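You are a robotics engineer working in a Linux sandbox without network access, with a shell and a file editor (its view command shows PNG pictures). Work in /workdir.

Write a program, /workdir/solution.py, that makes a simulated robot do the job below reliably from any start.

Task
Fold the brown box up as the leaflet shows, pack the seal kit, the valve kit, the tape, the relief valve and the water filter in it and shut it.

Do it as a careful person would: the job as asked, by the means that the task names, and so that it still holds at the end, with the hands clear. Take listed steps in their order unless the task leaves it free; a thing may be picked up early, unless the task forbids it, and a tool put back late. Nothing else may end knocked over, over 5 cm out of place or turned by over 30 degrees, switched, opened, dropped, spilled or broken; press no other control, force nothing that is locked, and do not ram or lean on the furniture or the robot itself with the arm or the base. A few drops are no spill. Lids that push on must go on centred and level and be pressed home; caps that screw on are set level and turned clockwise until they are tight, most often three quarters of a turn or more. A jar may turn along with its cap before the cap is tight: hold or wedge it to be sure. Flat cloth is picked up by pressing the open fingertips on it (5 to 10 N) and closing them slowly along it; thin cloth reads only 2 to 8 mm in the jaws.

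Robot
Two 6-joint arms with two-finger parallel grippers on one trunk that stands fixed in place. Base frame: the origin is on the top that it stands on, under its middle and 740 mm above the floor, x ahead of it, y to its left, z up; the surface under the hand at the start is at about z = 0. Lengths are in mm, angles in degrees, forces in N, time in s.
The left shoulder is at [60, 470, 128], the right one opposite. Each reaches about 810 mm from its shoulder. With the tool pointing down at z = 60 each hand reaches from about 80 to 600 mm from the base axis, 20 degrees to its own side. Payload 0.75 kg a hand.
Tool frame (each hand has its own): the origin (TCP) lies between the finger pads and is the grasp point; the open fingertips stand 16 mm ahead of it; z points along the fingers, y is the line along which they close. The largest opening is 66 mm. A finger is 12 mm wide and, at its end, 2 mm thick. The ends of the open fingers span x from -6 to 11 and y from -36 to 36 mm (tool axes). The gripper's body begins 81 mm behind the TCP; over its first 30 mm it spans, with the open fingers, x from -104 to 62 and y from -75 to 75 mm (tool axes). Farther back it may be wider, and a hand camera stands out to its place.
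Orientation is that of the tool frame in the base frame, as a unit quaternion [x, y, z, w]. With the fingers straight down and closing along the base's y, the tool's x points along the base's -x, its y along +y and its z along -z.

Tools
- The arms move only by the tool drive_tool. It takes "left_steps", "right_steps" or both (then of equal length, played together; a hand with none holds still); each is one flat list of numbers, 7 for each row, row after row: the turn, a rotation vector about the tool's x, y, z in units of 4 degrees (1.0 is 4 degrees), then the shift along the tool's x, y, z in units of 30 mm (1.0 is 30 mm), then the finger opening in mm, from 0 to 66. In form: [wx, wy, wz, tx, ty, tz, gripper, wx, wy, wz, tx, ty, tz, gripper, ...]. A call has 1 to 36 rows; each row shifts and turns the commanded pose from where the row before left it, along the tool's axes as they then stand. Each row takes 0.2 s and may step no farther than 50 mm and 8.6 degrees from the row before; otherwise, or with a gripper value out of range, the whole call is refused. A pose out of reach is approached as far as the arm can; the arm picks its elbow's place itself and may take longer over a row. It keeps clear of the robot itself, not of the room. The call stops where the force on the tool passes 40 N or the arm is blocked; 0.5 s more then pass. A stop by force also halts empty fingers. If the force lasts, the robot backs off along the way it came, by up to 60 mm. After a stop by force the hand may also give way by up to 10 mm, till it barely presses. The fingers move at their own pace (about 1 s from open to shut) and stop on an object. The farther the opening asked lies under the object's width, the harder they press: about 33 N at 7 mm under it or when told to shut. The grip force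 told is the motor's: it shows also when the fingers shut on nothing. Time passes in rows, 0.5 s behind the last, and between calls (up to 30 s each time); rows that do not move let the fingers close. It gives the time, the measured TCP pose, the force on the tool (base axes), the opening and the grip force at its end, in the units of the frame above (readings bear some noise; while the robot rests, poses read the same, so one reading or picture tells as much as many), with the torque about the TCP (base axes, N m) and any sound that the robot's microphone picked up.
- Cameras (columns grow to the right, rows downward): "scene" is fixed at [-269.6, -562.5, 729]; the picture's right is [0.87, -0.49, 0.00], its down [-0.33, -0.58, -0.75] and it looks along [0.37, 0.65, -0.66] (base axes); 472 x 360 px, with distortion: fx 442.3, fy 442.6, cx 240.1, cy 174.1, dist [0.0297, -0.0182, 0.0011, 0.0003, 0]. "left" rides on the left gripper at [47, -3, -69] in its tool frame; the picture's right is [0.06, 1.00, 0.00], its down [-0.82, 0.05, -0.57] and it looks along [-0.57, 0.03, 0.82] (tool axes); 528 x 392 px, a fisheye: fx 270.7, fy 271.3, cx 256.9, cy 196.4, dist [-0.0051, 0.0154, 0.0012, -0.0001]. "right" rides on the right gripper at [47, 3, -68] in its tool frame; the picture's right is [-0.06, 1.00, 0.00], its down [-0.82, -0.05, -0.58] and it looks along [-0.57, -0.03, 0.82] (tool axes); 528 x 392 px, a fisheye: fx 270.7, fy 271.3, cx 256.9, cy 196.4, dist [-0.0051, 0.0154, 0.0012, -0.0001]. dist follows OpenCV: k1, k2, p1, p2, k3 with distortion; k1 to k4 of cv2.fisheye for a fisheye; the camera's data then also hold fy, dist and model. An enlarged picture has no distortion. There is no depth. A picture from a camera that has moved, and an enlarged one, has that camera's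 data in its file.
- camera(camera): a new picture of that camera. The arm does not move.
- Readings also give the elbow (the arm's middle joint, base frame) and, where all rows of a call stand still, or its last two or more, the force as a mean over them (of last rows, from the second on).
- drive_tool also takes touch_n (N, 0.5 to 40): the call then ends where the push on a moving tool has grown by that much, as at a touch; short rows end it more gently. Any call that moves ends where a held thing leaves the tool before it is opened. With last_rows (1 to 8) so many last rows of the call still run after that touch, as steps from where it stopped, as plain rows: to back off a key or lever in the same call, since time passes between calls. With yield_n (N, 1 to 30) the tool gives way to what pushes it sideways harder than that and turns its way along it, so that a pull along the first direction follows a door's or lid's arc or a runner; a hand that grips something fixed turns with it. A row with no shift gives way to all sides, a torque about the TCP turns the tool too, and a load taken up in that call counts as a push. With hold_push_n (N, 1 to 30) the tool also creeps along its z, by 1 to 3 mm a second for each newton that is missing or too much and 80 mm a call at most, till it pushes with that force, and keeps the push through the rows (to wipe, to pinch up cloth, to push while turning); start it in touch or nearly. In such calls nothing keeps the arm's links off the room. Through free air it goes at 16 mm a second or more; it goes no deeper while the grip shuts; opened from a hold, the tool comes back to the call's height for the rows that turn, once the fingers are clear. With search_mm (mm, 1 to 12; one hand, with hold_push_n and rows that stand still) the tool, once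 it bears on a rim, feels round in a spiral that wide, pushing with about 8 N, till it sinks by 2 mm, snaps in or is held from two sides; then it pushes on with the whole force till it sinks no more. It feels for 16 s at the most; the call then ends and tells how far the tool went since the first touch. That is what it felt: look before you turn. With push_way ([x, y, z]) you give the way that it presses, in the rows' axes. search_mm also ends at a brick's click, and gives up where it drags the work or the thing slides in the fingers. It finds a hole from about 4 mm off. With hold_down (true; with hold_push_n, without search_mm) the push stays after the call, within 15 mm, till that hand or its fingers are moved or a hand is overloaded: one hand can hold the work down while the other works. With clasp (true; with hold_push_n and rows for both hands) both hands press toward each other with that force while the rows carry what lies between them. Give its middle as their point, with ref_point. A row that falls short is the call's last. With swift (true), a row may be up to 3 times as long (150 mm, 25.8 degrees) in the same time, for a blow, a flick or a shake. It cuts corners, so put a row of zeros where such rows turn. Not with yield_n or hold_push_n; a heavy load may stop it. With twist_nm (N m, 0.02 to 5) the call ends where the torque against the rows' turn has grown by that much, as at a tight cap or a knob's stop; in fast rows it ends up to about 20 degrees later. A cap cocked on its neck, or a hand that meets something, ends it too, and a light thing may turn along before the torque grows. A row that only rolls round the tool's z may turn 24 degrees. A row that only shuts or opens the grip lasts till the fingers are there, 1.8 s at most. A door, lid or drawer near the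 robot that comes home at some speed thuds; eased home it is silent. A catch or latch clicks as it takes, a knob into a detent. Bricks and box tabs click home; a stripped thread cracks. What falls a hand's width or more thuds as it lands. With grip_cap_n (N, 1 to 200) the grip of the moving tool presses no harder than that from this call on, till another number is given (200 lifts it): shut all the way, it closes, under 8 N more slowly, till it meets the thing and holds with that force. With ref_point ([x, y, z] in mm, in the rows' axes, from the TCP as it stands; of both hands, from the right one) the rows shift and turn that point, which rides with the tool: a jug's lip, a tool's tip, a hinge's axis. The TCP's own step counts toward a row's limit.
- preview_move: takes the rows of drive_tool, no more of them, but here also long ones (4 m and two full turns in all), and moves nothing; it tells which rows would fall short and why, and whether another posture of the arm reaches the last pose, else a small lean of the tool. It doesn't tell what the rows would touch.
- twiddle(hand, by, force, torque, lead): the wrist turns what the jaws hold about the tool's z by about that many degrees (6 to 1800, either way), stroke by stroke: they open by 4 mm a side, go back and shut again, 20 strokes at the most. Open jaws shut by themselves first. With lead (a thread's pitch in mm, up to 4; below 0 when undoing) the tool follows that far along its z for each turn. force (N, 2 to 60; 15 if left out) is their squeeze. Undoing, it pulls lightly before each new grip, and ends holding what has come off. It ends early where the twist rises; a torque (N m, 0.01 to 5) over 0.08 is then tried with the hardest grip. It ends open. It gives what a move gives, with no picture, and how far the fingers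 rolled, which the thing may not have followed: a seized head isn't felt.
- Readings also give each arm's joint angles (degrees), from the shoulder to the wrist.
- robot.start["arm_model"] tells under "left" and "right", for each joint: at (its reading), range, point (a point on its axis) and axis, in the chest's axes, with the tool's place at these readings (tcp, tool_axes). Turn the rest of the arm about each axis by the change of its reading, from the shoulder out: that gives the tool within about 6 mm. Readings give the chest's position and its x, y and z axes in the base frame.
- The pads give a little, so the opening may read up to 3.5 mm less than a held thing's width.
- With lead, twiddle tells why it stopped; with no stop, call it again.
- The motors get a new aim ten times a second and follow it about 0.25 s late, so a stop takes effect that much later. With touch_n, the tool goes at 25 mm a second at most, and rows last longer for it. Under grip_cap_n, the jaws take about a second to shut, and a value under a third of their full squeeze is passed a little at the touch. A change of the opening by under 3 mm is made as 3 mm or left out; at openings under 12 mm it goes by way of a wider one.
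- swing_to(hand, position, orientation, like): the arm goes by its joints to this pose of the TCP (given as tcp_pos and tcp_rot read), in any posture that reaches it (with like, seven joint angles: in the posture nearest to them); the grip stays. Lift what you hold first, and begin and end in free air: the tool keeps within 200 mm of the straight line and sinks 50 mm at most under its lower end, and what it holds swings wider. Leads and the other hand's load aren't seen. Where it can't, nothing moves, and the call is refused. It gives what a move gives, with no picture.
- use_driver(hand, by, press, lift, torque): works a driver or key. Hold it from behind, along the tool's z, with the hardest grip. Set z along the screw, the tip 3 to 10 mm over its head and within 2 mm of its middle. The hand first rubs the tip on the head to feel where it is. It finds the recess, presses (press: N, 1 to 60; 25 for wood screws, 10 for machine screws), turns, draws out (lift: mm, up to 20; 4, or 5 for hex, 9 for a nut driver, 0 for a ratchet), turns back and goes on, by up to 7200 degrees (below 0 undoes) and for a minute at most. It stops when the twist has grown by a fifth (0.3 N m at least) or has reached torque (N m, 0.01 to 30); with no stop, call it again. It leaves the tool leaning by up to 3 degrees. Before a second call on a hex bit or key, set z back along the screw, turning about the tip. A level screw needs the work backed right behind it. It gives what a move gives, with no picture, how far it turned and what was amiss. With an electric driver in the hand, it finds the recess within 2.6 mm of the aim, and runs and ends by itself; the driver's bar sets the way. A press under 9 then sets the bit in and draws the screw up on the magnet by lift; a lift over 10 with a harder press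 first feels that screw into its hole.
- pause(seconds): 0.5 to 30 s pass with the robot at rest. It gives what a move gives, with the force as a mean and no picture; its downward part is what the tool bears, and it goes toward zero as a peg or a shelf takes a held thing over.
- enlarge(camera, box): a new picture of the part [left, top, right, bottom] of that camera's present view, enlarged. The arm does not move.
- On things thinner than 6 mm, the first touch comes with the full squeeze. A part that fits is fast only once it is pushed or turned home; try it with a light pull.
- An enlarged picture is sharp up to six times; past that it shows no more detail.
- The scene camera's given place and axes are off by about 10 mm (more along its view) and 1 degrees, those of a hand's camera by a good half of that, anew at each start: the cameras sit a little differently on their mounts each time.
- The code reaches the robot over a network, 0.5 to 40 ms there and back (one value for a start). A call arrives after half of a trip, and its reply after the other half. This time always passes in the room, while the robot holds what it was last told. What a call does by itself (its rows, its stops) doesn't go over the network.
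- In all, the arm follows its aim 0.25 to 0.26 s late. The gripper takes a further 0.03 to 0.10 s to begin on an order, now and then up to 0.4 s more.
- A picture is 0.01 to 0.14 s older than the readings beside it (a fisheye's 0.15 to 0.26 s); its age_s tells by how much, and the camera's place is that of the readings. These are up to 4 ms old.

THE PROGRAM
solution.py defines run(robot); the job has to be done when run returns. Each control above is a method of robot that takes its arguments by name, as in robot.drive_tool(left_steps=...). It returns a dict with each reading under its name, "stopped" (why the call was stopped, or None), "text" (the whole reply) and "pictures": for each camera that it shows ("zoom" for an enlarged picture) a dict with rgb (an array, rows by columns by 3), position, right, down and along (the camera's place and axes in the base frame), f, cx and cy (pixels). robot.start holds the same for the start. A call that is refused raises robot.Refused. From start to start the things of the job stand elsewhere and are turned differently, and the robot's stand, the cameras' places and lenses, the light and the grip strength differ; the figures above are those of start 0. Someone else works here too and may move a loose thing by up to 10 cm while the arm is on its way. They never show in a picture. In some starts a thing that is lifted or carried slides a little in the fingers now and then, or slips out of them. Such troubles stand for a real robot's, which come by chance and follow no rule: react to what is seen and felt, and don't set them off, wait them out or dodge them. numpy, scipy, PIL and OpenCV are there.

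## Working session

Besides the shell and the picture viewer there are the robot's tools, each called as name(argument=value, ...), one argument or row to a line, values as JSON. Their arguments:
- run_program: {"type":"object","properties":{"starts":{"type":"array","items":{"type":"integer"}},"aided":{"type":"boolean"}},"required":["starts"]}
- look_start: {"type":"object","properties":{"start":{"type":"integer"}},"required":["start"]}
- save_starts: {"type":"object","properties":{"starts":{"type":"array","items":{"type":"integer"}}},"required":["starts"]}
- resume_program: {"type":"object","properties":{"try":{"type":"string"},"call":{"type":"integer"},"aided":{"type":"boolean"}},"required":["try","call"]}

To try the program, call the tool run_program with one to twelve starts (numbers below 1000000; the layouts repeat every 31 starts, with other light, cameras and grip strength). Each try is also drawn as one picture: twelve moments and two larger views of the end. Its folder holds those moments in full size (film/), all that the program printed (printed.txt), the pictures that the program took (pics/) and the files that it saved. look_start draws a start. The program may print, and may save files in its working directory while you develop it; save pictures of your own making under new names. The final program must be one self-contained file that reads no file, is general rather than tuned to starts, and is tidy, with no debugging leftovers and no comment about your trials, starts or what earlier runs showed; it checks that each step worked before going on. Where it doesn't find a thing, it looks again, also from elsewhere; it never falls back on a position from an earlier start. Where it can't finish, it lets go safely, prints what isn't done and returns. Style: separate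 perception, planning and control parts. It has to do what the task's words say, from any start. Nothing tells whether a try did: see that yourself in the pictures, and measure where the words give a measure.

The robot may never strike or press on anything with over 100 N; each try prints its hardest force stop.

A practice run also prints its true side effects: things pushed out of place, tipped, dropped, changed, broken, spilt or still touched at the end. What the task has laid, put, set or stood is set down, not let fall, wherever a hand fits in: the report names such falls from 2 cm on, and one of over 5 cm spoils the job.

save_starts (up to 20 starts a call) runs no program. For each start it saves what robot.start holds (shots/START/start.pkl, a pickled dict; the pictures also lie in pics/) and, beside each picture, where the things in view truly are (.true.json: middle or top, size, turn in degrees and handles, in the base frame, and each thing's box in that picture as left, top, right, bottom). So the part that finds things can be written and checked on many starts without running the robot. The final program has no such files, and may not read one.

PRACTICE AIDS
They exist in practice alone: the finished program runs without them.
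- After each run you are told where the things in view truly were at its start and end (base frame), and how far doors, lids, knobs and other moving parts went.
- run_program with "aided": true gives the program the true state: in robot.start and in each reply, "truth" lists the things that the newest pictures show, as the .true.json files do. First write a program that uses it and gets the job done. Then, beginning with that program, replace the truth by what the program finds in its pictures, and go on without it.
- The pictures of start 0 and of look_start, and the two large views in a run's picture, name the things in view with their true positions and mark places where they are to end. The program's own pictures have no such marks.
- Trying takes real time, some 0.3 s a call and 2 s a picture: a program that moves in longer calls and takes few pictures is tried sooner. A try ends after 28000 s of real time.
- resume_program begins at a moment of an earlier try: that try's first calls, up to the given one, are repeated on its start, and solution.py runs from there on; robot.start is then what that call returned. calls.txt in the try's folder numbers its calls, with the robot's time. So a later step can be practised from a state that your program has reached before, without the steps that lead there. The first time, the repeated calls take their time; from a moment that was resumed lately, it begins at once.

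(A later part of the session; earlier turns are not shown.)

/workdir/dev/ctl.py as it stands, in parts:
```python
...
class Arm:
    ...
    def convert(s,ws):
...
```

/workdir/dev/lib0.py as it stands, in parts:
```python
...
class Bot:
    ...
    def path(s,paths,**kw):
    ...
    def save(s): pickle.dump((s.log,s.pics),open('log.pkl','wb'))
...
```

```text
truly, at the start (base frame, mm): brown box middle [91.0, 188.0, 2.0], turned 1.0 degrees; seal kit middle [28.0, -139.0, 22.0], turned -4.0 degrees; brown box inside top [91.0, 189.0, 3.0], turned 1.0 degrees; valve kit middle [24.0, -239.0, 22.0], turned 1.0 degrees; tape middle [128.0, -142.0, 21.0], turned -92.0 degrees; relief valve middle [129.0, -242.0, 23.0], turned -92.0 degrees; water filter middle [216.0, -195.0, 23.0], turned -2.0 degrees; brown box right lid wing middle [211.0, 403.0, 2.0], turned to 0.0 degrees (shut 90.0, open 0.0); brown box right back ear middle [223.0, 296.0, 2.0], turned to 0.0 degrees (shut 90.0, open 0.0); orange t-shirt middle [617.0, -284.0, 46.0], its own corners (two of the hem, then the upper outer ends) [[518.0, -241.0, 2.0], [550.0, -259.0, 1.0], [520.0, -323.0, 30.0], [520.0, -309.0, 4.0]], the middle of its top edge [675.0, -305.0, 79.0], 12% lying open; box leaflet middle [399.0, 113.0, 133.0], turned -86.0 degrees; brown box lid flap middle [88.0, 497.0, 2.0], turned to 0.0 degrees (shut 90.0, open 0.0); brown box lid middle [89.0, 399.0, 2.0], turned to 0.0 degrees (shut 90.0, open 0.0); brown box right side middle [224.0, 189.0, 2.0], turned to 0.0 degrees (shut 90.0, open 0.0); brown box back wall middle [90.0, 296.0, 2.0], turned to -0.0 degrees (shut 90.0, open 0.0); spares board middle [111.0, -192.0, 6.0], turned -92.0 degrees
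truly, at the end (base frame, mm): brown box middle [178.0, 27.0, 2.0], turned 5.0 degrees; spares board middle [111.0, -192.0, 6.0], turned -92.0 degrees; brown box back wall middle [171.0, 109.0, 28.0], turned to 87.8 degrees (shut 90.0, open 0.0); brown box wall top middle [185.0, -51.0, 55.0], turned to 79.3 degrees (shut 90.0, open 0.0); brown box front wall middle [185.0, -54.0, 28.0], turned to 89.6 degrees (shut 90.0, open 0.0); box leaflet middle [400.0, 113.0, 133.0], turned -86.0 degrees; brown box lid middle [178.0, 34.0, 51.0], turned to 94.6 degrees (shut 90.0, open 0.0); brown box inner wall middle [185.0, -47.0, 30.0], turned to 99.8 degrees (shut 90.0, open 0.0); brown box lid flap middle [184.0, -43.0, 26.0], turned to 85.2 degrees (shut 90.0, open 0.0); brown box right lid wing middle [275.0, 40.0, 31.0], turned to 102.0 degrees (shut 90.0, open 0.0); brown box right side middle [284.0, 36.0, 28.0], turned to 91.2 degrees (shut 90.0, open 0.0); brown box left lid wing middle [80.0, 23.0, 31.0], turned to 101.6 degrees (shut 90.0, open 0.0); brown box left side middle [72.0, 18.0, 28.0], turned to 89.8 degrees (shut 90.0, open 0.0)
truly, parts that move: brown box right lid wing turns from 90 (shut) to 0 (open) degrees: 0 at the start, 0 to 172 on the way, 102 at the end; brown box right back ear turns from 90 (shut) to 0 (open) degrees: 0 at the start, -67.6 to 154.9 on the way, 89.5 at the end; brown box lid flap turns from 90 (shut) to 0 (open) degrees: 0 at the start, -22 to 120.8 on the way, 85.2 at the end; brown box lid turns from 90 (shut) to 0 (open) degrees: 0 at the start, -0.6 to 94.6 on the way, 94.6 at the end; brown box right side turns from 90 (shut) to 0 (open) degrees: 0 at the start, 0 to 157.6 on the way, 91.2 at the end; brown box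 back wall turns from 90 (shut) to 0 (open) degrees: -0 at the start, -1.4 to 90.5 on the way, 87.8 at the end; brown box right front ear turns from 90 (shut) to 0 (open) degrees: -0 at the start, -67.6 to 152.6 on the way, 89.6 at the end; brown box front wall turns from 90 (shut) to 0 (open) degrees: -0 at the start, -0.1 to 90.5 on the way, 89.6 at the end
The box is folded, packed and shut.

start 828: the program ran to its end; ended at 954 s after 577 calls; force stops 0; side effects: none; picture: runs/079_start828/film.png
truly, at the start (base frame, mm): brown box middle [88.0, 164.0, 2.0], turned -9.0 degrees; seal kit middle [9.0, -190.0, 22.0], turned 9.0 degrees; brown box inside top [88.0, 166.0, 3.0], turned -9.0 degrees; valve kit middle [27.0, -288.0, 22.0], turned 14.0 degrees; tape middle [107.0, -172.0, 21.0], turned -79.0 degrees; relief valve middle [130.0, -269.0, 23.0], turned -79.0 degrees; water filter middle [205.0, -204.0, 23.0], turned 11.0 degrees; box leaflet middle [391.0, 100.0, 133.0], turned -89.0 degrees; brown box right front ear middle [202.0, 37.0, 2.0], turned to -0.0 degrees (shut 90.0, open 0.0); brown box right side middle [219.0, 143.0, 2.0], turned to 0.0 degrees (shut 90.0, open 0.0); brown box wall top middle [66.0, 28.0, 2.0], turned to -0.0 degrees (shut 90.0, open 0.0); brown box front wall middle [70.0, 57.0, 2.0], turned to -0.0 degrees (shut 90.0, open 0.0); brown box inner wall middle [61.0, -1.0, 2.0], turned to -0.0 degrees (shut 90.0, open 0.0); brown box right back ear middle [236.0, 249.0, 2.0], turned to 0.0 degrees (shut 90.0, open 0.0); spares board middle [101.0, -224.0, 6.0], turned -79.0 degrees; brown box back wall middle [105.0, 271.0, 2.0], turned to -0.0 degrees (shut 90.0, open 0.0)
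truly, at the end (base frame, mm): brown box middle [174.0, 26.0, 2.0], turned 4.0 degrees; spares board middle [101.0, -224.0, 6.0], turned -79.0 degrees; brown box back wall middle [167.0, 108.0, 28.0], turned to 88.0 degrees (shut 90.0, open 0.0); brown box wall top middle [180.0, -52.0, 55.0], turned to 78.2 degrees (shut 90.0, open 0.0); brown box left back ear middle [91.0, 98.0, 28.0], turned to 89.5 degrees (shut 90.0, open 0.0); brown box lid middle [173.0, 33.0, 52.0], turned to 94.2 degrees (shut 90.0, open 0.0); brown box front wall middle [180.0, -55.0, 28.0], turned to 89.6 degrees (shut 90.0, open 0.0); box leaflet middle [393.0, 100.0, 133.0], turned -90.0 degrees; brown box inner wall middle [180.0, -48.0, 30.0], turned to 100.8 degrees (shut 90.0, open 0.0); brown box lid flap middle [179.0, -44.0, 26.0], turned to 85.6 degrees (shut 90.0, open 0.0); brown box right lid wing middle [271.0, 38.0, 31.0], turned to 101.7 degrees (shut 90.0, open 0.0); brown box right side middle [279.0, 34.0, 28.0], turned to 91.2 degrees (shut 90.0, open 0.0); brown box left lid wing middle [76.0, 23.0, 31.0], turned to 101.7 degrees (shut 90.0, open 0.0); brown box left side middle [68.0, 18.0, 28.0], turned to 89.9 degrees (shut 90.0, open 0.0)
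truly, parts that move: brown box right front ear turns from 90 (shut) to 0 (open) degrees: -0 at the start, -68.3 to 153.2 on the way, 89.6 at the end; brown box right side turns from 90 (shut) to 0 (open) degrees: 0 at the start, 0 to 157.9 on the way, 91.2 at the end; brown box wall top turns from 90 (shut) to 0 (open) degrees: -0 at the start, -0.5 to 97.4 on the way, 78.2 at the end; brown box front wall turns from 90 (shut) to 0 (open) degrees: -0 at the start, -0.5 to 90.4 on the way, 89.6 at the end; brown box inner wall turns from 90 (shut) to 0 (open) degrees: -0 at the start, -0.3 to 111.6 on the way, 100.8 at the end; brown box right back ear turns from 90 (shut) to 0 (open) degrees: 0 at the start, -68.3 to 155 on the way, 90.3 at the end; brown box back wall turns from 90 (shut) to 0 (open) degrees: -0 at the start, -1.4 to 90.5 on the way, 88 at the end; brown box lid turns from 90 (shut) to 0 (open) degrees: 0 at the start, -0.6 to 94.2 on the way, 94.2 at the end
The box is folded, packed and shut.

start 830: the program ran to its end; ended at 913 s after 567 calls; force stops 0; side effects: none; picture: runs/079_start830/film.png
truly, at the start (base frame, mm): brown box middle [90.0, 185.0, 2.0], turned 3.0 degrees; seal kit middle [19.0, -168.0, 22.0], turned -9.0 degrees; brown box inside top [90.0, 187.0, 3.0], turned 3.0 degrees; valve kit middle [7.0, -267.0, 22.0], turned -4.0 degrees; tape middle [119.0, -181.0, 21.0], turned -97.0 degrees; relief valve middle [111.0, -281.0, 23.0], turned -97.0 degrees; water filter middle [201.0, -242.0, 23.0], turned -7.0 degrees; brown box right lid wing middle [202.0, 405.0, 2.0], turned to 0.0 degrees (shut 90.0, open 0.0); brown box right back ear middle [218.0, 299.0, 2.0], turned to 0.0 degrees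 (shut 90.0, open 0.0); box leaflet middle [411.0, 123.0, 133.0], turned -98.0 degrees; spares board middle [97.0, -229.0, 6.0], turned -97.0 degrees; brown box lid flap middle [75.0, 494.0, 2.0], turned to 0.0 degrees (shut 90.0, open 0.0); brown box lid middle [80.0, 396.0, 2.0], turned to 0.0 degrees (shut 90.0, open 0.0); brown box right side middle [223.0, 191.0, 2.0], turned to 0.0 degrees (shut 90.0, open 0.0); orange t-shirt middle [616.0, -284.0, 46.0], its own corners (two of the hem, then the upper outer ends) [[518.0, -241.0, 2.0], [550.0, -260.0, 1.0], [520.0, -324.0, 30.0], [520.0, -309.0, 4.0]], the middle of its top edge [675.0, -305.0, 79.0], 12% lying open; brown box back wall middle [85.0, 293.0, 2.0], turned to -0.0 degrees (shut 90.0, open 0.0)
truly, at the end (base frame, mm): spares board middle [97.0, -229.0, 6.0], turned -97.0 degrees; brown box back wall middle [176.0, 108.0, 28.0], turned to 87.8 degrees (shut 90.0, open 0.0); brown box wall top middle [181.0, -53.0, 55.0], turned to 79.2 degrees (shut 90.0, open 0.0); brown box front wall middle [181.0, -56.0, 28.0], turned to 89.6 degrees (shut 90.0, open 0.0); box leaflet middle [411.0, 123.0, 133.0], turned -98.0 degrees; brown box lid middle [178.0, 33.0, 51.0], turned to 94.6 degrees (shut 90.0, open 0.0); brown box inner wall middle [181.0, -49.0, 30.0], turned to 99.8 degrees (shut 90.0, open 0.0); brown box right side middle [284.0, 29.0, 28.0], turned to 91.2 degrees (shut 90.0, open 0.0); brown box left lid wing middle [80.0, 27.0, 31.0], turned to 101.5 degrees (shut 90.0, open 0.0); brown box left side middle [72.0, 22.0, 28.0], turned to 91.0 degrees (shut 90.0, open 0.0)
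truly, parts that move: brown box right lid wing turns from 90 (shut) to 0 (open) degrees: 0 at the start, -1 to 172 on the way, 102 at the end; brown box right back ear turns from 90 (shut) to 0 (open) degrees: 0 at the start, -67.2 to 154 on the way, 89.5 at the end; brown box lid flap turns from 90 (shut) to 0 (open) degrees: 0 at the start, -27.3 to 117.6 on the way, 85.2 at the end; brown box lid turns from 90 (shut) to 0 (open) degrees: 0 at the start, -0.6 to 94.6 on the way, 94.6 at the end; brown box right side turns from 90 (shut) to 0 (open) degrees: 0 at the start, 0 to 157.7 on the way, 91.2 at the end; brown box back wall turns from 90 (shut) to 0 (open) degrees: -0 at the start, -1.1 to 90.5 on the way, 87.8 at the end; brown box right front ear turns from 90 (shut) to 0 (open) degrees: -0 at the start, -67.3 to 152.5 on the way, 89.6 at the end; brown box front wall turns from 90 (shut) to 0 (open) degrees: -0 at the start, -1.1 to 90.4 on the way, 89.6 at the end
The box is folded, packed and shut.

start 832: the program ran to its end; ended at 980 s after 603 calls; force stops 1, the hardest at 40 N; side effects: none; picture: runs/079_start832/film.png
truly, at the start (base frame, mm): brown box middle [70.0, 164.0, 2.0], turned -9.0 degrees; seal kit middle [23.0, -162.0, 22.0], turned 2.0 degrees; brown box inside top [71.0, 165.0, 3.0], turned -9.0 degrees; valve kit middle [30.0, -262.0, 22.0], turned 7.0 degrees; tape middle [123.0, -155.0, 21.0], turned -86.0 degrees; relief valve middle [135.0, -255.0, 23.0], turned -86.0 degrees; water filter middle [216.0, -199.0, 23.0], turned 4.0 degrees; brown box right lid wing middle [224.0, 357.0, 2.0], turned to 0.0 degrees (shut 90.0, open 0.0); brown box lid flap middle [118.0, 470.0, 2.0], turned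 to 0.0 degrees (shut 90.0, open 0.0); brown box right back ear middle [218.0, 249.0, 2.0], turned to 0.0 degrees (shut 90.0, open 0.0); brown box lid middle [103.0, 372.0, 2.0], turned to 0.0 degrees (shut 90.0, open 0.0); spares board middle [111.0, -206.0, 6.0], turned -86.0 degrees; orange t-shirt middle [617.0, -284.0, 46.0], its own corners (two of the hem, then the upper outer ends) [[518.0, -241.0, 2.0], [550.0, -259.0, 1.0], [520.0, -323.0, 30.0], [520.0, -309.0, 4.0]], the middle of its top edge [675.0, -305.0, 79.0], 12% lying open; brown box back wall middle [87.0, 271.0, 2.0], turned to -0.0 degrees (shut 90.0, open 0.0); box leaflet middle [450.0, 70.0, 133.0], turned -81.0 degrees; brown box right side middle [202.0, 143.0, 2.0], turned to 0.0 degrees (shut 90.0, open 0.0)
truly, at the end (base frame, mm): brown box middle [173.0, 25.0, 2.0], turned 6.0 degrees; spares board middle [111.0, -206.0, 6.0], turned -86.0 degrees; brown box back wall middle [164.0, 108.0, 28.0], turned to 87.8 degrees (shut 90.0, open 0.0); brown box wall top middle [181.0, -53.0, 55.0], turned to 79.4 degrees (shut 90.0, open 0.0); brown box left back ear middle [88.0, 95.0, 28.0], turned to 89.5 degrees (shut 90.0, open 0.0); brown box front wall middle [181.0, -56.0, 28.0], turned to 89.6 degrees (shut 90.0, open 0.0); brown box lid middle [172.0, 32.0, 51.0], turned to 94.6 degrees (shut 90.0, open 0.0); brown box inner wall middle [180.0, -49.0, 30.0], turned to 99.7 degrees (shut 90.0, open 0.0); brown box lid flap middle [180.0, -44.0, 26.0], turned to 85.2 degrees (shut 90.0, open 0.0); brown box right lid wing middle [270.0, 40.0, 31.0], turned to 101.3 degrees (shut 90.0, open 0.0); brown box right side middle [278.0, 36.0, 28.0], turned to 91.2 degrees (shut 90.0, open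 0.0); brown box left lid wing middle [75.0, 20.0, 31.0], turned to 101.3 degrees (shut 90.0, open 0.0); brown box left side middle [67.0, 14.0, 28.0], turned to 90.2 degrees (shut 90.0, open 0.0); box leaflet middle [450.0, 70.0, 133.0], turned -81.0 degrees
truly, parts that move: brown box right lid wing turns from 90 (shut) to 0 (open) degrees: 0 at the start, -0.3 to 172 on the way, 101.3 at the end; brown box lid flap turns from 90 (shut) to 0 (open) degrees: 0 at the start, -25 to 117.8 on the way, 85.2 at the end; brown box right back ear turns from 90 (shut) to 0 (open) degrees: 0 at the start, -69.4 to 153.9 on the way, 89.5 at the end; brown box lid turns from 90 (shut) to 0 (open) degrees: 0 at the start, -0.7 to 94.6 on the way, 94.6 at the end; brown box back wall turns from 90 (shut) to 0 (open) degrees: -0 at the start, -1.4 to 90.5 on the way, 87.8 at the end; brown box right side turns from 90 (shut) to 0 (open) degrees: 0 at the start, 0 to 158.2 on the way, 91.2 at the end; brown box front wall turns from 90 (shut) to 0 (open) degrees: -0 at the start, -1.6 to 90.4 on the way, 89.6 at the end; brown box right front ear turns from 90 (shut) to 0 (open) degrees: -0 at the start, -69.5 to 150.8 on the way, 89.6 at the end
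Trying again to fold the left side up: stopped in row 9 (right hand): the force on the tool passed its limit at 40 N (the readings are from after the stop); the commanded pose is now the measured one.
The box is folded, packed and shut.

start 834: the program ran to its end; ended at 945 s after 571 calls; force stops 0; side effects: none; picture: runs/079_start834/film.png
truly, at the start (base frame, mm): brown box middle [43.0, 183.0, 2.0], turned -5.0 degrees; seal kit middle [4.0, -207.0, 22.0], turned 8.0 degrees; brown box inside top [43.0, 184.0, 3.0], turned -5.0 degrees; valve kit middle [21.0, -305.0, 22.0], turned 13.0 degrees; tape middle [102.0, -189.0, 21.0], turned -80.0 degrees; relief valve middle [124.0, -287.0, 23.0], turned -80.0 degrees; water filter middle [199.0, -223.0, 23.0], turned 10.0 degrees; box leaflet middle [430.0, 118.0, 133.0], turned -75.0 degrees; brown box right front ear middle [167.0, 64.0, 2.0], turned to -0.0 degrees (shut 90.0, open 0.0); brown box right side middle [176.0, 171.0, 2.0], turned to 0.0 degrees (shut 90.0, open 0.0); brown box inner wall middle [29.0, 16.0, 2.0], turned to -0.0 degrees (shut 90.0, open 0.0); brown box wall top middle [32.0, 45.0, 2.0], turned to -0.0 degrees (shut 90.0, open 0.0); brown box front wall middle [34.0, 75.0, 2.0], turned to -0.0 degrees (shut 90.0, open 0.0); brown box right back ear middle [185.0, 279.0, 2.0], turned to 0.0 degrees (shut 90.0, open 0.0); orange t-shirt middle [616.0, -284.0, 46.0], its own corners (two of the hem, then the upper outer ends) [[518.0, -241.0, 2.0], [550.0, -260.0, 1.0], [520.0, -324.0, 30.0], [520.0, -309.0, 4.0]], the middle of its top edge [675.0, -305.0, 79.0], 12% lying open; spares board middle [96.0, -241.0, 6.0], turned -80.0 degrees
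truly, at the end (base frame, mm): brown box back wall middle [180.0, 105.0, 28.0], turned to 87.8 degrees (shut 90.0, open 0.0); spares board middle [96.0, -241.0, 6.0], turned -80.0 degrees; brown box wall top middle [192.0, -55.0, 55.0], turned to 79.1 degrees (shut 90.0, open 0.0); brown box front wall middle [192.0, -59.0, 28.0], turned to 89.6 degrees (shut 90.0, open 0.0); brown box lid middle [186.0, 30.0, 53.0], turned to 93.5 degrees (shut 90.0, open 0.0); brown box inner wall middle [191.0, -52.0, 30.0], turned to 100.0 degrees (shut 90.0, open 0.0); brown box lid flap middle [191.0, -47.0, 29.0], turned to 86.4 degrees (shut 90.0, open 0.0); box leaflet middle [430.0, 118.0, 133.0], turned -75.0 degrees; brown box right lid wing middle [283.0, 34.0, 33.0], turned to 101.7 degrees (shut 90.0, open 0.0); brown box right side middle [292.0, 30.0, 28.0], turned to 91.1 degrees (shut 90.0, open 0.0); brown box left side middle [80.0, 15.0, 28.0], turned to 91.3 degrees (shut 90.0, open 0.0)
truly, parts that move: brown box right front ear turns from 90 (shut) to 0 (open) degrees: -0 at the start, -69.8 to 151.6 on the way, 89.6 at the end; brown box right side turns from 90 (shut) to 0 (open) degrees: 0 at the start, 0 to 158.3 on the way, 91.1 at the end; brown box inner wall turns from 90 (shut) to 0 (open) degrees: -0 at the start, -0 to 109.3 on the way, 100 at the end; brown box wall top turns from 90 (shut) to 0 (open) degrees: -0 at the start, -0.3 to 97.5 on the way, 79.1 at the end; brown box front wall turns from 90 (shut) to 0 (open) degrees: -0 at the start, -2.8 to 90.5 on the way, 89.6 at the end; brown box right back ear turns from 90 (shut) to 0 (open) degrees: 0 at the start, -69.8 to 155.2 on the way, 90.8 at the end; brown box back wall turns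 from 90 (shut) to 0 (open) degrees: -0 at the start, -1.4 to 90.5 on the way, 87.8 at the end; brown box right lid wing turns from 90 (shut) to 0 (open) degrees: 0 at the start, 0 to 172 on the way, 101.7 at the end
The box is folded, packed and shut.

start 835: the program ran to its end; ended at 924 s after 583 calls; force stops 0; side effects: none; picture: runs/079_start835/film.png
truly, at the start (base frame, mm): brown box middle [83.0, 179.0, 2.0], turned -2.0 degrees; seal kit middle [43.0, -156.0, 22.0], turned -9.0 degrees; brown box inside top [83.0, 181.0, 3.0], turned -2.0 degrees; valve kit middle [31.0, -255.0, 22.0], turned -4.0 degrees; tape middle [142.0, -168.0, 21.0], turned -97.0 degrees; relief valve middle [135.0, -268.0, 23.0], turned -97.0 degrees; water filter middle [225.0, -229.0, 23.0], turned -7.0 degrees; box leaflet middle [439.0, 106.0, 133.0], turned -98.0 degrees; brown box right front ear middle [212.0, 67.0, 2.0], turned to -0.0 degrees (shut 90.0, open 0.0); brown box right side middle [216.0, 175.0, 2.0], turned to 0.0 degrees (shut 90.0, open 0.0); brown box inner wall middle [77.0, 12.0, 2.0], turned to -0.0 degrees (shut 90.0, open 0.0); brown box wall top middle [78.0, 41.0, 2.0], turned to -0.0 degrees (shut 90.0, open 0.0); brown box front wall middle [79.0, 71.0, 2.0], turned to -0.0 degrees (shut 90.0, open 0.0); spares board middle [121.0, -216.0, 6.0], turned -97.0 degrees; brown box right back ear middle [219.0, 282.0, 2.0], turned to 0.0 degrees (shut 90.0, open 0.0); orange t-shirt middle [616.0, -284.0, 46.0], its own corners (two of the hem, then the upper outer ends) [[518.0, -241.0, 2.0], [550.0, -260.0, 1.0], [520.0, -324.0, 30.0], [520.0, -309.0, 4.0]], the middle of its top edge [675.0, -305.0, 79.0],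 12% lying open
truly, at the end (base frame, mm): brown box middle [182.0, 24.0, 2.0], turned 4.0 degrees; spares board middle [121.0, -216.0, 6.0], turned -97.0 degrees; brown box back wall middle [176.0, 106.0, 28.0], turned to 88.1 degrees (shut 90.0, open 0.0); brown box wall top middle [188.0, -54.0, 55.0], turned to 80.3 degrees (shut 90.0, open 0.0); brown box lid middle [182.0, 31.0, 52.0], turned to 93.7 degrees (shut 90.0, open 0.0); brown box front wall middle [188.0, -58.0, 28.0], turned to 89.6 degrees (shut 90.0, open 0.0); brown box inner wall middle [188.0, -51.0, 30.0], turned to 98.8 degrees (shut 90.0, open 0.0); box leaflet middle [439.0, 106.0, 133.0], turned -98.0 degrees; brown box right side middle [289.0, 32.0, 28.0], turned to 89.5 degrees (shut 90.0, open 0.0); brown box left lid wing middle [84.0, 21.0, 32.0], turned to 101.8 degrees (shut 90.0, open 0.0); brown box left side middle [77.0, 16.0, 28.0], turned to 90.9 degrees (shut 90.0, open 0.0)
truly, parts that move: brown box right front ear turns from 90 (shut) to 0 (open) degrees: -0 at the start, -68.4 to 151.2 on the way, 89.6 at the end; brown box right side turns from 90 (shut) to 0 (open) degrees: 0 at the start, 0 to 157.9 on the way, 89.5 at the end; brown box inner wall turns from 90 (shut) to 0 (open) degrees: -0 at the start, -0.1 to 109.4 on the way, 98.8 at the end; brown box wall top turns from 90 (shut) to 0 (open) degrees: -0 at the start, -0.3 to 97.6 on the way, 80.3 at the end; brown box front wall turns from 90 (shut) to 0 (open) degrees: -0 at the start, -1.7 to 90.5 on the way, 89.6 at the end; brown box right back ear turns from 90 (shut) to 0 (open) degrees: 0 at the start, -68.4 to 153.6 on the way, 89.5 at the end; brown box back wall turns from 90 (shut) to 0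 (open) degrees: -0 at the start, -1.3 to 90.5 on the way, 88.1 at the end; brown box lid turns from 90 (shut) to 0 (open) degrees: 0 at the start, -0.7 to 93.7 on the way, 93.7 at the end
The box is folded, packed and shut.
```

```bash
cd /workdir; cmp solution.py final_v13.py && echo same; ls runs | tail -15; ls runs/079_start821 runs/079_start821/pics | head -150
```

```text
same
077_start735
077_start740
077_start743
079_start716
079_start809
079_start812
079_start815
079_start817
079_start821
079_start825
079_start828
079_start830
079_start832
079_start834
079_start835
runs/079_start821:
calls.txt
film
film.png
pics
printed.txt
solution.py

runs/079_start821/pics:
000_left.json
000_left.png
000_right.json
000_right.png
000_scene.json
000_scene.png
008_left.json
008_left.png
012_right.json
012_right.png
016_left.json
016_left.png
017_right.json
017_right.png
021_left.json
021_left.png
025_right.json
025_right.png
029_left.json
029_left.png
030_right.json
030_right.png
034_left.json
034_left.png
038_right.json
038_right.png
041_scene.json
041_scene.png
047_left.json
047_left.png
048_right.json
048_right.png
049_zoom.json
049_zoom.png
055_left.json
055_left.png
056_right.json
056_right.png
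057_zoom.json
057_zoom.png
065_left.json
065_left.png
066_right.json
066_right.png
067_zoom.json
067_zoom.png
073_left.json
073_left.png
074_right.json
074_right.png
075_zoom.json
075_zoom.png
082_left.json
082_left.png
083_right.json
083_right.png
084_zoom.json
084_zoom.png
091_left.json
091_left.png
092_right.json
092_right.png
093_zoom.json
093_zoom.png
098_left.json
098_left.png
099_right.json
099_right.png
100_zoom.json
100_zoom.png
114_left.json
114_left.png
115_right.json
115_right.png
116_zoom.json
116_zoom.png
122_left.json
122_left.png
123_right.json
123_right.png
124_zoom.json
124_zoom.png
132_left.json
132_left.png
133_right.json
133_right.png
134_zoom.json
134_zoom.png
140_left.json
140_left.png
141_right.json
141_right.png
142_zoom.json
142_zoom.png
148_left.json
148_left.png
149_right.json
149_right.png
150_zoom.json
150_zoom.png
156_left.json
156_left.png
157_right.json
157_right.png
158_zoom.json
158_zoom.png
165_left.json
165_left.png
166_right.json
166_right.png
167_zoom.json
167_zoom.png
172_left.json
172_left.png
173_right.json
173_right.png
174_zoom.json
174_zoom.png
187_left.json
187_left.png
188_right.json
188_right.png
189_zoom.json
189_zoom.png
194_left.json
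194_left.png
195_right.json
195_right.png
196_zoom.json
196_zoom.png
209_left.json
209_left.png
210_right.json
210_right.png
211_zoom.json
211_zoom.png
215_left.json
215_left.png
216_right.json
216_right.png
217_zoom.json
```

```bash
cd /workdir; cat > dev/mont79.py <<'EOF'
import glob,os,sys
from PIL import Image, ImageDraw
runs=sorted(glob.glob('runs/079_start*'))
def pick(d):
    fs=sorted(glob.glob(d+'/pics/*.png'), key=lambda f:int(os.path.basename(f).split('_')[0]))
    it=[(int(os.path.basename(f).split('_')[0]),os.path.basename(f).split('_')[1][:-4],f) for f in fs]
    nums={n:k for n,k,f in it}
    zooms=[x for x in it if x[1]=='zoom']
    alone=[x for x in it if x[1] in('left','right') and not any(nums.get(x[0]+j)=='zoom' for j in (1,2)) and x[0]>60]
    la=alone[-1][0]
    packed=[z for z in zooms if z[0]>la][0]
    return packed[2],zooms[-1][2]
for idx,name in((0,'packed79.png'),(1,'shut79.png')):
    W,H=400,320
    m=Image.new('RGB',(W*4,H*3))
    for i,d in enumerate(runs):
        f=pick(d)[idx]
        im=Image.open(f).convert('RGB'); im.thumbnail((W,H))
        ImageDraw.Draw(im).text((4,4),d[-3:]+' '+os.path.basename(f),fill=(255,255,0))
        m.paste(im,((i%4)*W,(i//4)*H))
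    m.save('/tmp/'+name)
EOF
python3 dev/mont79.py; cat runs/079_start821/printed.txt | tail; grep -n -i "stop" runs/079_start821/calls.txt | head -20
```

```text
Trying again to pack the seal kit: stopped in row 7 (right hand): the force on the tool passed its limit at 52 N (the readings are from after the stop); the commanded pose is now the measured one.
The box is folded, packed and shut.
```

View /tmp/packed79.png

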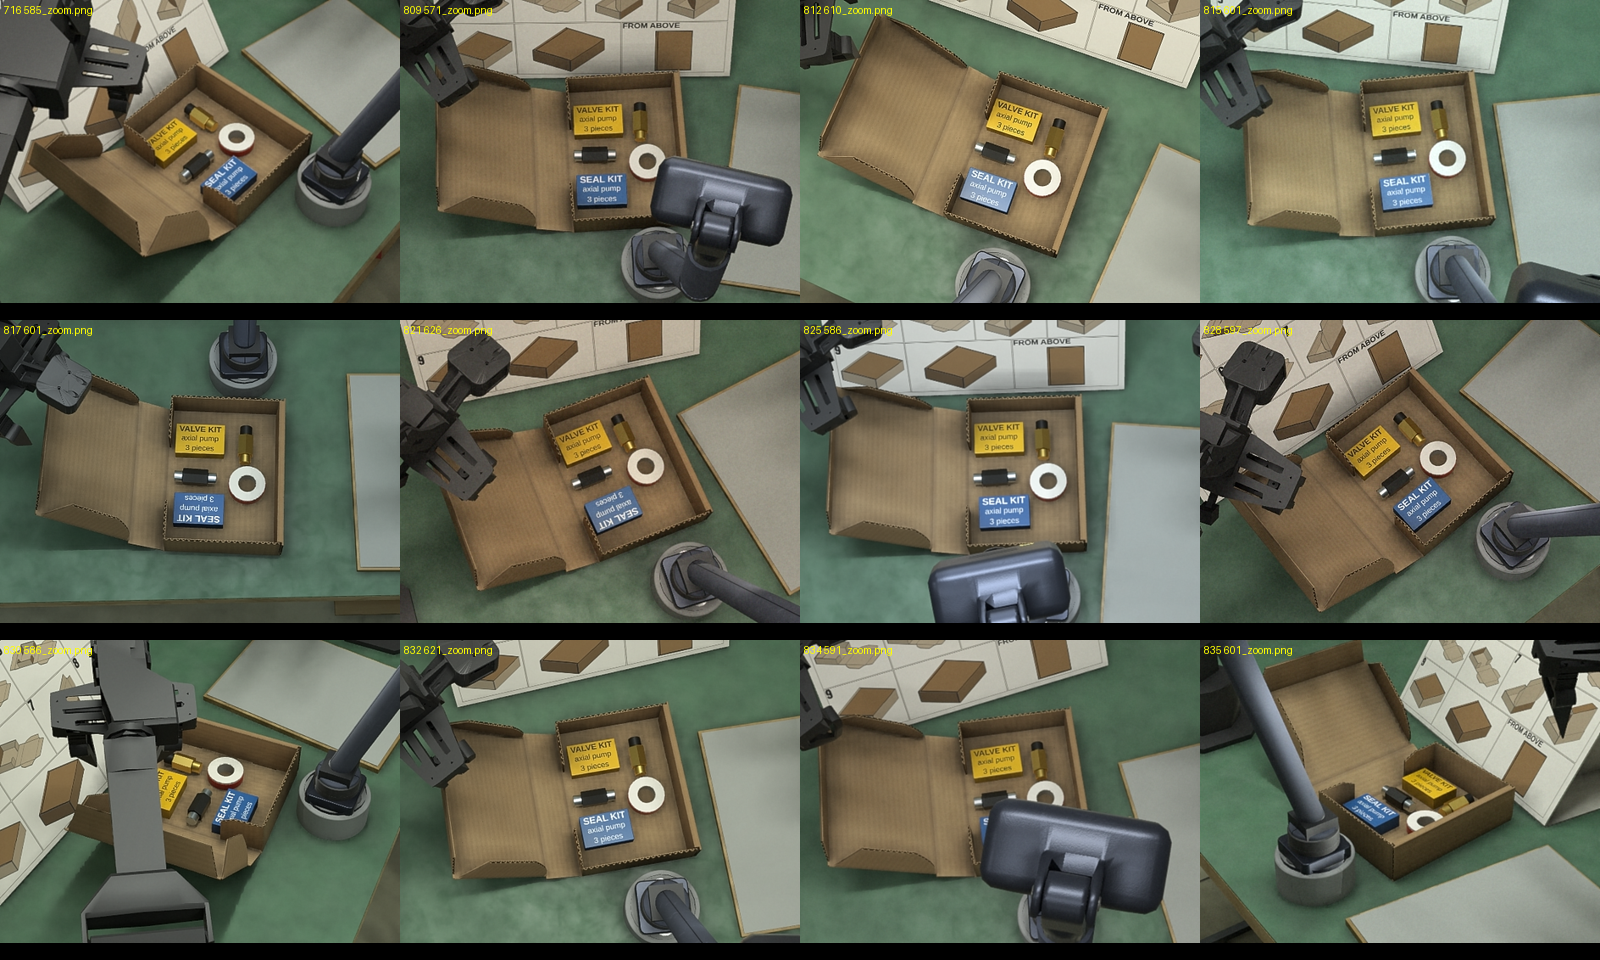

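View /tmp/shut79.png

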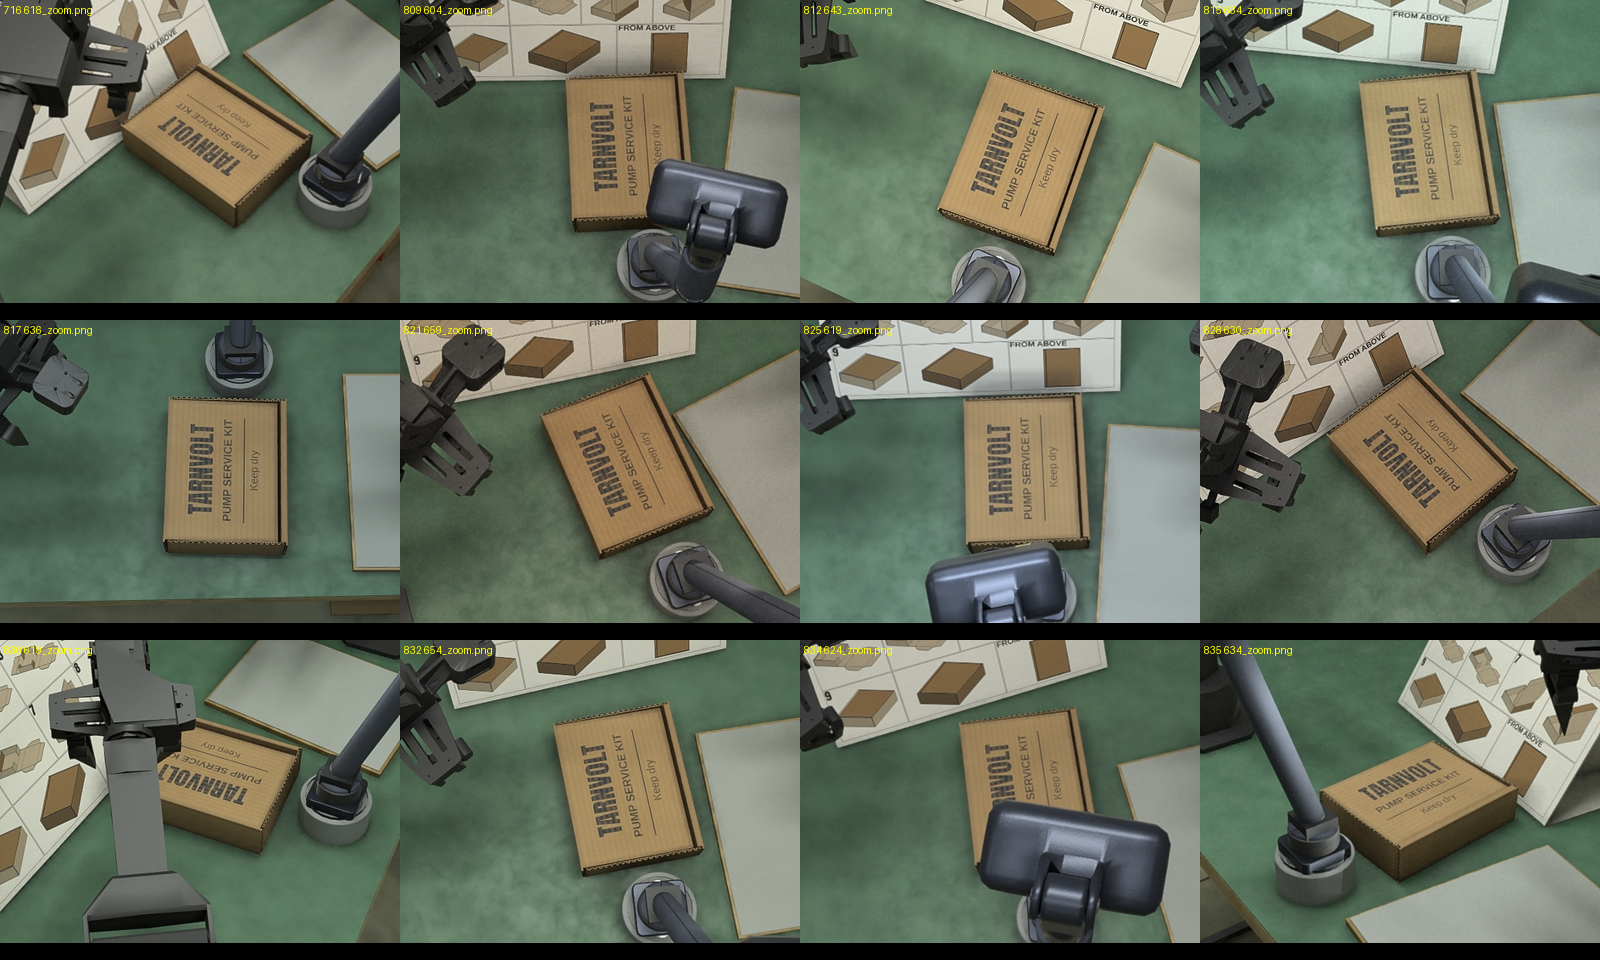

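```bash
cd /workdir; head -3 runs/079_start821/calls.txt | cut -c1-200; ls runs/079_start821/pics/*.png | xargs -n1 basename | awk -F_ '$1>440' | tr '\n' ' '; echo; cat runs/079_start812/printed.txt runs/079_start832/printed.txt; grep -n "def pack\|def pick\|def fetch\|def grasp\|def set_down\|def take" src/h_job.py
```

```text
1 4.3 s swing_to
2 5.2 s swing_to
3 9.7 s drive_tool
441_left.png 442_right.png 443_zoom.png 461_left.png 462_right.png 463_zoom.png 472_left.png 473_right.png 474_zoom.png 479_left.png 480_right.png 481_zoom.png 485_left.png 486_right.png 487_zoom.png 490_left.png 491_right.png 492_zoom.png 495_left.png 496_right.png 497_zoom.png 509_left.png 510_right.png 511_zoom.png 514_zoom.png 517_right.png 524_left.png 525_right.png 526_zoom.png 532_left.png 533_right.png 534_zoom.png 535_zoom.png 538_right.png 544_left.png 545_right.png 546_zoom.png 551_right.png 552_zoom.png 555_right.png 562_left.png 563_right.png 564_zoom.png 569_right.png 570_zoom.png 573_right.png 579_left.png 580_right.png 581_zoom.png 586_right.png 587_zoom.png 590_right.png 597_left.png 598_right.png 599_zoom.png 604_right.png 605_zoom.png 608_right.png 614_left.png 615_right.png 616_zoom.png 621_right.png 624_left.png 625_right.png 626_zoom.png 631_left.png 632_right.png 633_zoom.png 638_left.png 639_right.png 640_zoom.png 646_left.png 647_right.png 648_zoom.png 657_left.png 658_right.png 659_zoom.png 
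Trying again to fold the right wing in: a move fell short.
The box is folded, packed and shut.
Trying again to fold the left side up: stopped in row 9 (right hand): the force on the tool passed its limit at 40 N (the readings are from after the stop); the commanded pose is now the measured one.
The box is folded, packed and shut.
48:    def take_stand(self, styles, motion, spots, press, boxes, spared, folders=None):
311:    def take_front(self):
554:    def pack(self, name):
```

```bash
cd /workdir; sed -n 470,640p src/h_job.py; sed -n 510,553p runs/079_start821/calls.txt; python3 - <<'EOF'
from PIL import Image, ImageDraw
d='runs/079_start821/pics/'
fs=['514_zoom','517_right','525_right','526_zoom','533_right','534_zoom','535_zoom','538_right','545_right']
W,H=528,400
m=Image.new('RGB',(W*3,H*3))
for i,f in enumerate(fs):
    im=Image.open(d+f+'.png').convert('RGB'); im.thumbnail((W,H))
    ImageDraw.Draw(im).text((4,4),f,fill=(255,255,0))
    m.paste(im,((i%3)*W,(i//3)*H))
m.save('/tmp/s821.png')
EOF
```

```text
        def motion(style):
            grip, stages = plan(style)
            return [grip.backed(40)] + [carried(grip, box, there, "flap") for there in stages[::3]]

        styles = list(itertools.product((0, -45, 45), range(6), range(len(goals))))
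        grip, stages = plan(cell.choose(folder, styles, motion, costs=[0.8 * goal for _, _, goal in styles]))
        cell.travel({folder: grip.backed(40)})
        folder.trim()
        self.turn_panel(folder, "flap", grip, stages, seconds, resting, pull=7)
        cell.measure(["lid"])

    def fold_flap(self):
        """Leaflet step 8, second half. The lid is laid back meanwhile, which spares the wrist."""
        cell = self.cell
        self.press_base()
        self.turn_flap([{"flap": 112, "back": back} for back in (30, 22, 12)], 6,
                       {"flap": 62, "back": self.box.angles["back"]})
        if self.box.angles["flap"] < 35:
            raise Trouble("the flap has sprung back")
        cell.front.follow([cell.front.aim.moved(ZERO), cell.front.aim.backed(40)])
        cell.travel({cell.back: cell.resting(cell.back)})

    def reach_for(self, name, place):
        """Brings the open front hand over a spare and looks again from there; gives the aim to take it at."""
        cell, arm = self.cell, self.cell.front

        def taking(side):
            return taking_aim(place, cell.room.level(place), side, min(OPEN, SPARES[name].size[1] + 20),
                              arm.kinematics.shoulder)

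        for _ in range(4):
            place = replace(place, yaw=self.box.yaw + 90) if name == "tape" else place
            side = cell.choose(arm, (1, -1), lambda side: [taking(side).backed(75), taking(side).backed(40)], HINGES)
            cell.travel({arm: taking(side).backed(75, gap=OPEN)})
            arm.trim()
            cell.wait()
            seen = cell.spot_spare(name, [cell.look(arm)], place, 110)
            if not seen:
                place = cell.hunt_spare(name)
                continue
            before, place = place, replace(seen, yaw=place.yaw + (name != "tape") * wrap(seen.yaw - place.yaw, 180))
            if place.off(before) < 25:
                return taking(side)
        raise Trouble(f"the {name} does not stay under the hand")

    def stow(self, name):
        """Carries the held spare to its berth and sets it down; gives the berth in the base frame."""
        cell, arm, width = self.cell, self.cell.front, SPARES[name].size[1]
        berth = free_berth(name, self.packed)

        def motion(side):
            put = taking_aim(self.box.carrying(berth), CARD, side, width + 8, arm.kinematics.shoulder)
            return [put.backed(by, gap=None) for by in (70, 12, 0)]

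        for _ in range(3):
            planned, arm.load = self.box, None
            side = cell.choose(arm, (1, -1), lambda side: [replace(aim, gap=width + 8) for aim in motion(side)], HINGES)
            arm.load = SPARES[name]
            cell.travel({arm: motion(side)[0]})
            cell.measure(slack=2)
            self.check_grip(arm, name, width - 8, width + 8)
            if self.box.off(planned) < 12:
                break
        self.lower_load(motion(side)[2])
        if arm.miss()[2] > 10 and name not in self.balked:
            self.balked.add(name)
            raise Trouble(f"the {name} does not come down to the floor")
        self.leave_load()
        return self.box.carrying(berth)

    def lower_load(self, put):
        arm = self.cell.front
        arm.trim()
        arm.follow([put.backed(70), put.backed(12)])
        arm.trim()
        arm.follow([put], 20)

    def leave_load(self):
        arm = self.cell.front
        above, arm.load = arm.aim.backed(70, gap=None), None
        show(arm, "put", "x")
        arm.grip(min(OPEN, arm.read("finger_gap") + 10), grip_cap_n=200)
        arm.follow([above], 100, rest=1)

    def pack(self, name):
        cell, arm, width = self.cell, self.cell.front, SPARES[name].size[1]
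        place = cell.find_spare(name)
        if wall_room(name, self.box.within(place)) < 0:
            take = self.reach_for(name, place)
            arm.follow([take.backed(40), take.backed(25), replace(take, speed=40)], 100)
            arm.grip(0, grip_cap_n=20)
            show(arm, "took", "x")
            self.check_grip(arm, name, width - 8, width + 8)
            arm.load = SPARES[name]
            arm.shift(50 * Z, 100, gap=None)
            try:
                berth = self.stow(name)
            except Trouble:
                if arm.load and arm.grip(0) > width - 8:
                    arm.shift(max(0, 70 - arm.aim.point[2]) * Z, gap=None)
                    cell.travel({arm: take.backed(70, gap=None)})
                    self.lower_load(replace(take, gap=None))
                    self.leave_load()
                raise
            place = cell.spot_spare(name, [cell.look(arm)], berth, 20, 0.35) or cell.hunt_spare(name)
            if not cell.room.holds(place):
                raise Trouble(f"the {name} is not in the box")
        self.packed[name] = self.box.within(place)

    def prop_lid(self):
        """Takes a lid that lies too low for a finger to get behind it up by its flap."""
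        self.take_front()
        self.turn_flap([{"flap": 52, "lid": 8, "back": back} for back in (70, 60, 50, 40)], 2,
                       {"flap": 60, "lid": 11, "back": 32})
        self.leave_front()

    def tuck_lid(self):
        """The back hand lowers the lid; the front hand backs the box up, then bends the flap in."""
        cell, presser, tucker = self.cell, self.cell.back, self.cell.front
        cell.travel({tucker: cell.resting(tucker)})
        cell.measure([], ["back", "lid"])
        if self.box.lid_slope < 32:
            self.prop_lid()

        def lowering():
            return passing(self.box, {"back": 90}, 5) + passing(self.box.folded({"back": 90}), {"lid": 64}, 9)[1:]

        def tucking():
            bending = passing(lowering()[-1], {"flap": 112}, 7)
            return bending + passing(bending[-1], {"lid": 80, "flap": 104}, 5)[1:]

        def stop(style):
            return Aim(self.box.at(0, -89, 38), self.box.axes @ facing(turn(X, style[0]) @ -Z, style[1] * X), 50.0)

        stand = cell.choose(tucker, list(itertools.product((45, 38, 56, 31), (1, -1))), lambda style: [
            replace(stop(style), box=lowering()[-1])] + tucking_aims(tucking(), stop(style).tool)[::3])
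        style = cell.choose(presser, self.LOWERING_STYLES, lambda style: lowering_aims(lowering(), *style))
        behind = 20 * self.box.axes @ Y + 22 * (self.box.lid_slope > 90) * Z
        cell.approach({presser: lowering_aims(lowering(), *style)[0].moved(behind), tucker: stop(stand).backed(20)})
        tucker.follow([stop(stand)], 40)
        aims = lowering_aims(lowering(), *style)
        presser.follow(aims[:5], 40)
        show(presser, "part")
        if not cell.shows(lowering()[4]):
            raise Trouble("the lid has not come along")
        for part in (aims[5:9], aims[9:12], aims[12:]):
            presser.trim()
            presser.follow(part, 40)
            show(presser, "part")
        presser.trim()
        cell.room.box = lowering()[-1]
        tucker.follow([stop(stand).backed(40), tucking_aims(tucking(), tucker.aim.tool)[0].backed(35)])
        tucker.trim()
        cell.measure([], ["lid", "flap"])
        aims = tucking_aims(tucking(), tucker.aim.tool)
        tucker.follow(aims[:7], 25)
        show(tucker, "tucked")
        together({tucker: aims[7:], presser: lowering_aims(tucking()[7:], *style)}, 20)
        show(presser, "in")
        tucker.shift(-30 * self.box.axes @ Y + 15 * Z)
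        self.expect({"back": 90, "lid": 84, "flap": 92})
        return style

    def shut(self):
        """Leaflet step 9."""
        cell, presser = self.cell, self.cell.back

        def home(style):
            return lowering_aims([self.box.folded({"back": 90, "lid": 91})], *style)[0]

        if self.box.lid_slope < 167:
510 846.5 s pause
511 846.6 s camera
512 846.6 s camera
513 846.7 s enlarge
514 848.9 s drive_tool
515 850.2 s drive_tool
516 851.2 s drive_tool
517 852.7 s drive_tool
518 852.8 s camera
519 853.7 s enlarge
520 858.0 s drive_tool
521 859.0 s pause
522 859.1 s camera
523 861.0 s drive_tool
524 862.4 s drive_tool
525 863.5 s drive_tool
526 866.6 s drive_tool
527 867.6 s pause
528 867.7 s camera
529 867.7 s camera
530 867.8 s enlarge
531 870.0 s drive_tool
532 871.4 s drive_tool
533 872.3 s drive_tool
534 873.9 s drive_tool
535 873.9 s camera
536 874.9 s enlarge
537 879.8 s drive_tool
538 880.8 s pause
539 880.9 s camera
540 883.1 s drive_tool
541 884.6 s drive_tool
542 885.8 s drive_tool
543 889.8 s drive_tool
544 890.8 s pause
545 890.9 s camera
546 890.9 s camera
547 891.0 s enlarge
548 893.2 s drive_tool
549 894.6 s drive_tool
550 895.5 s drive_tool
551 897.0 s drive_tool
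552 897.1 s camera
553 898.1 s enlarge
```

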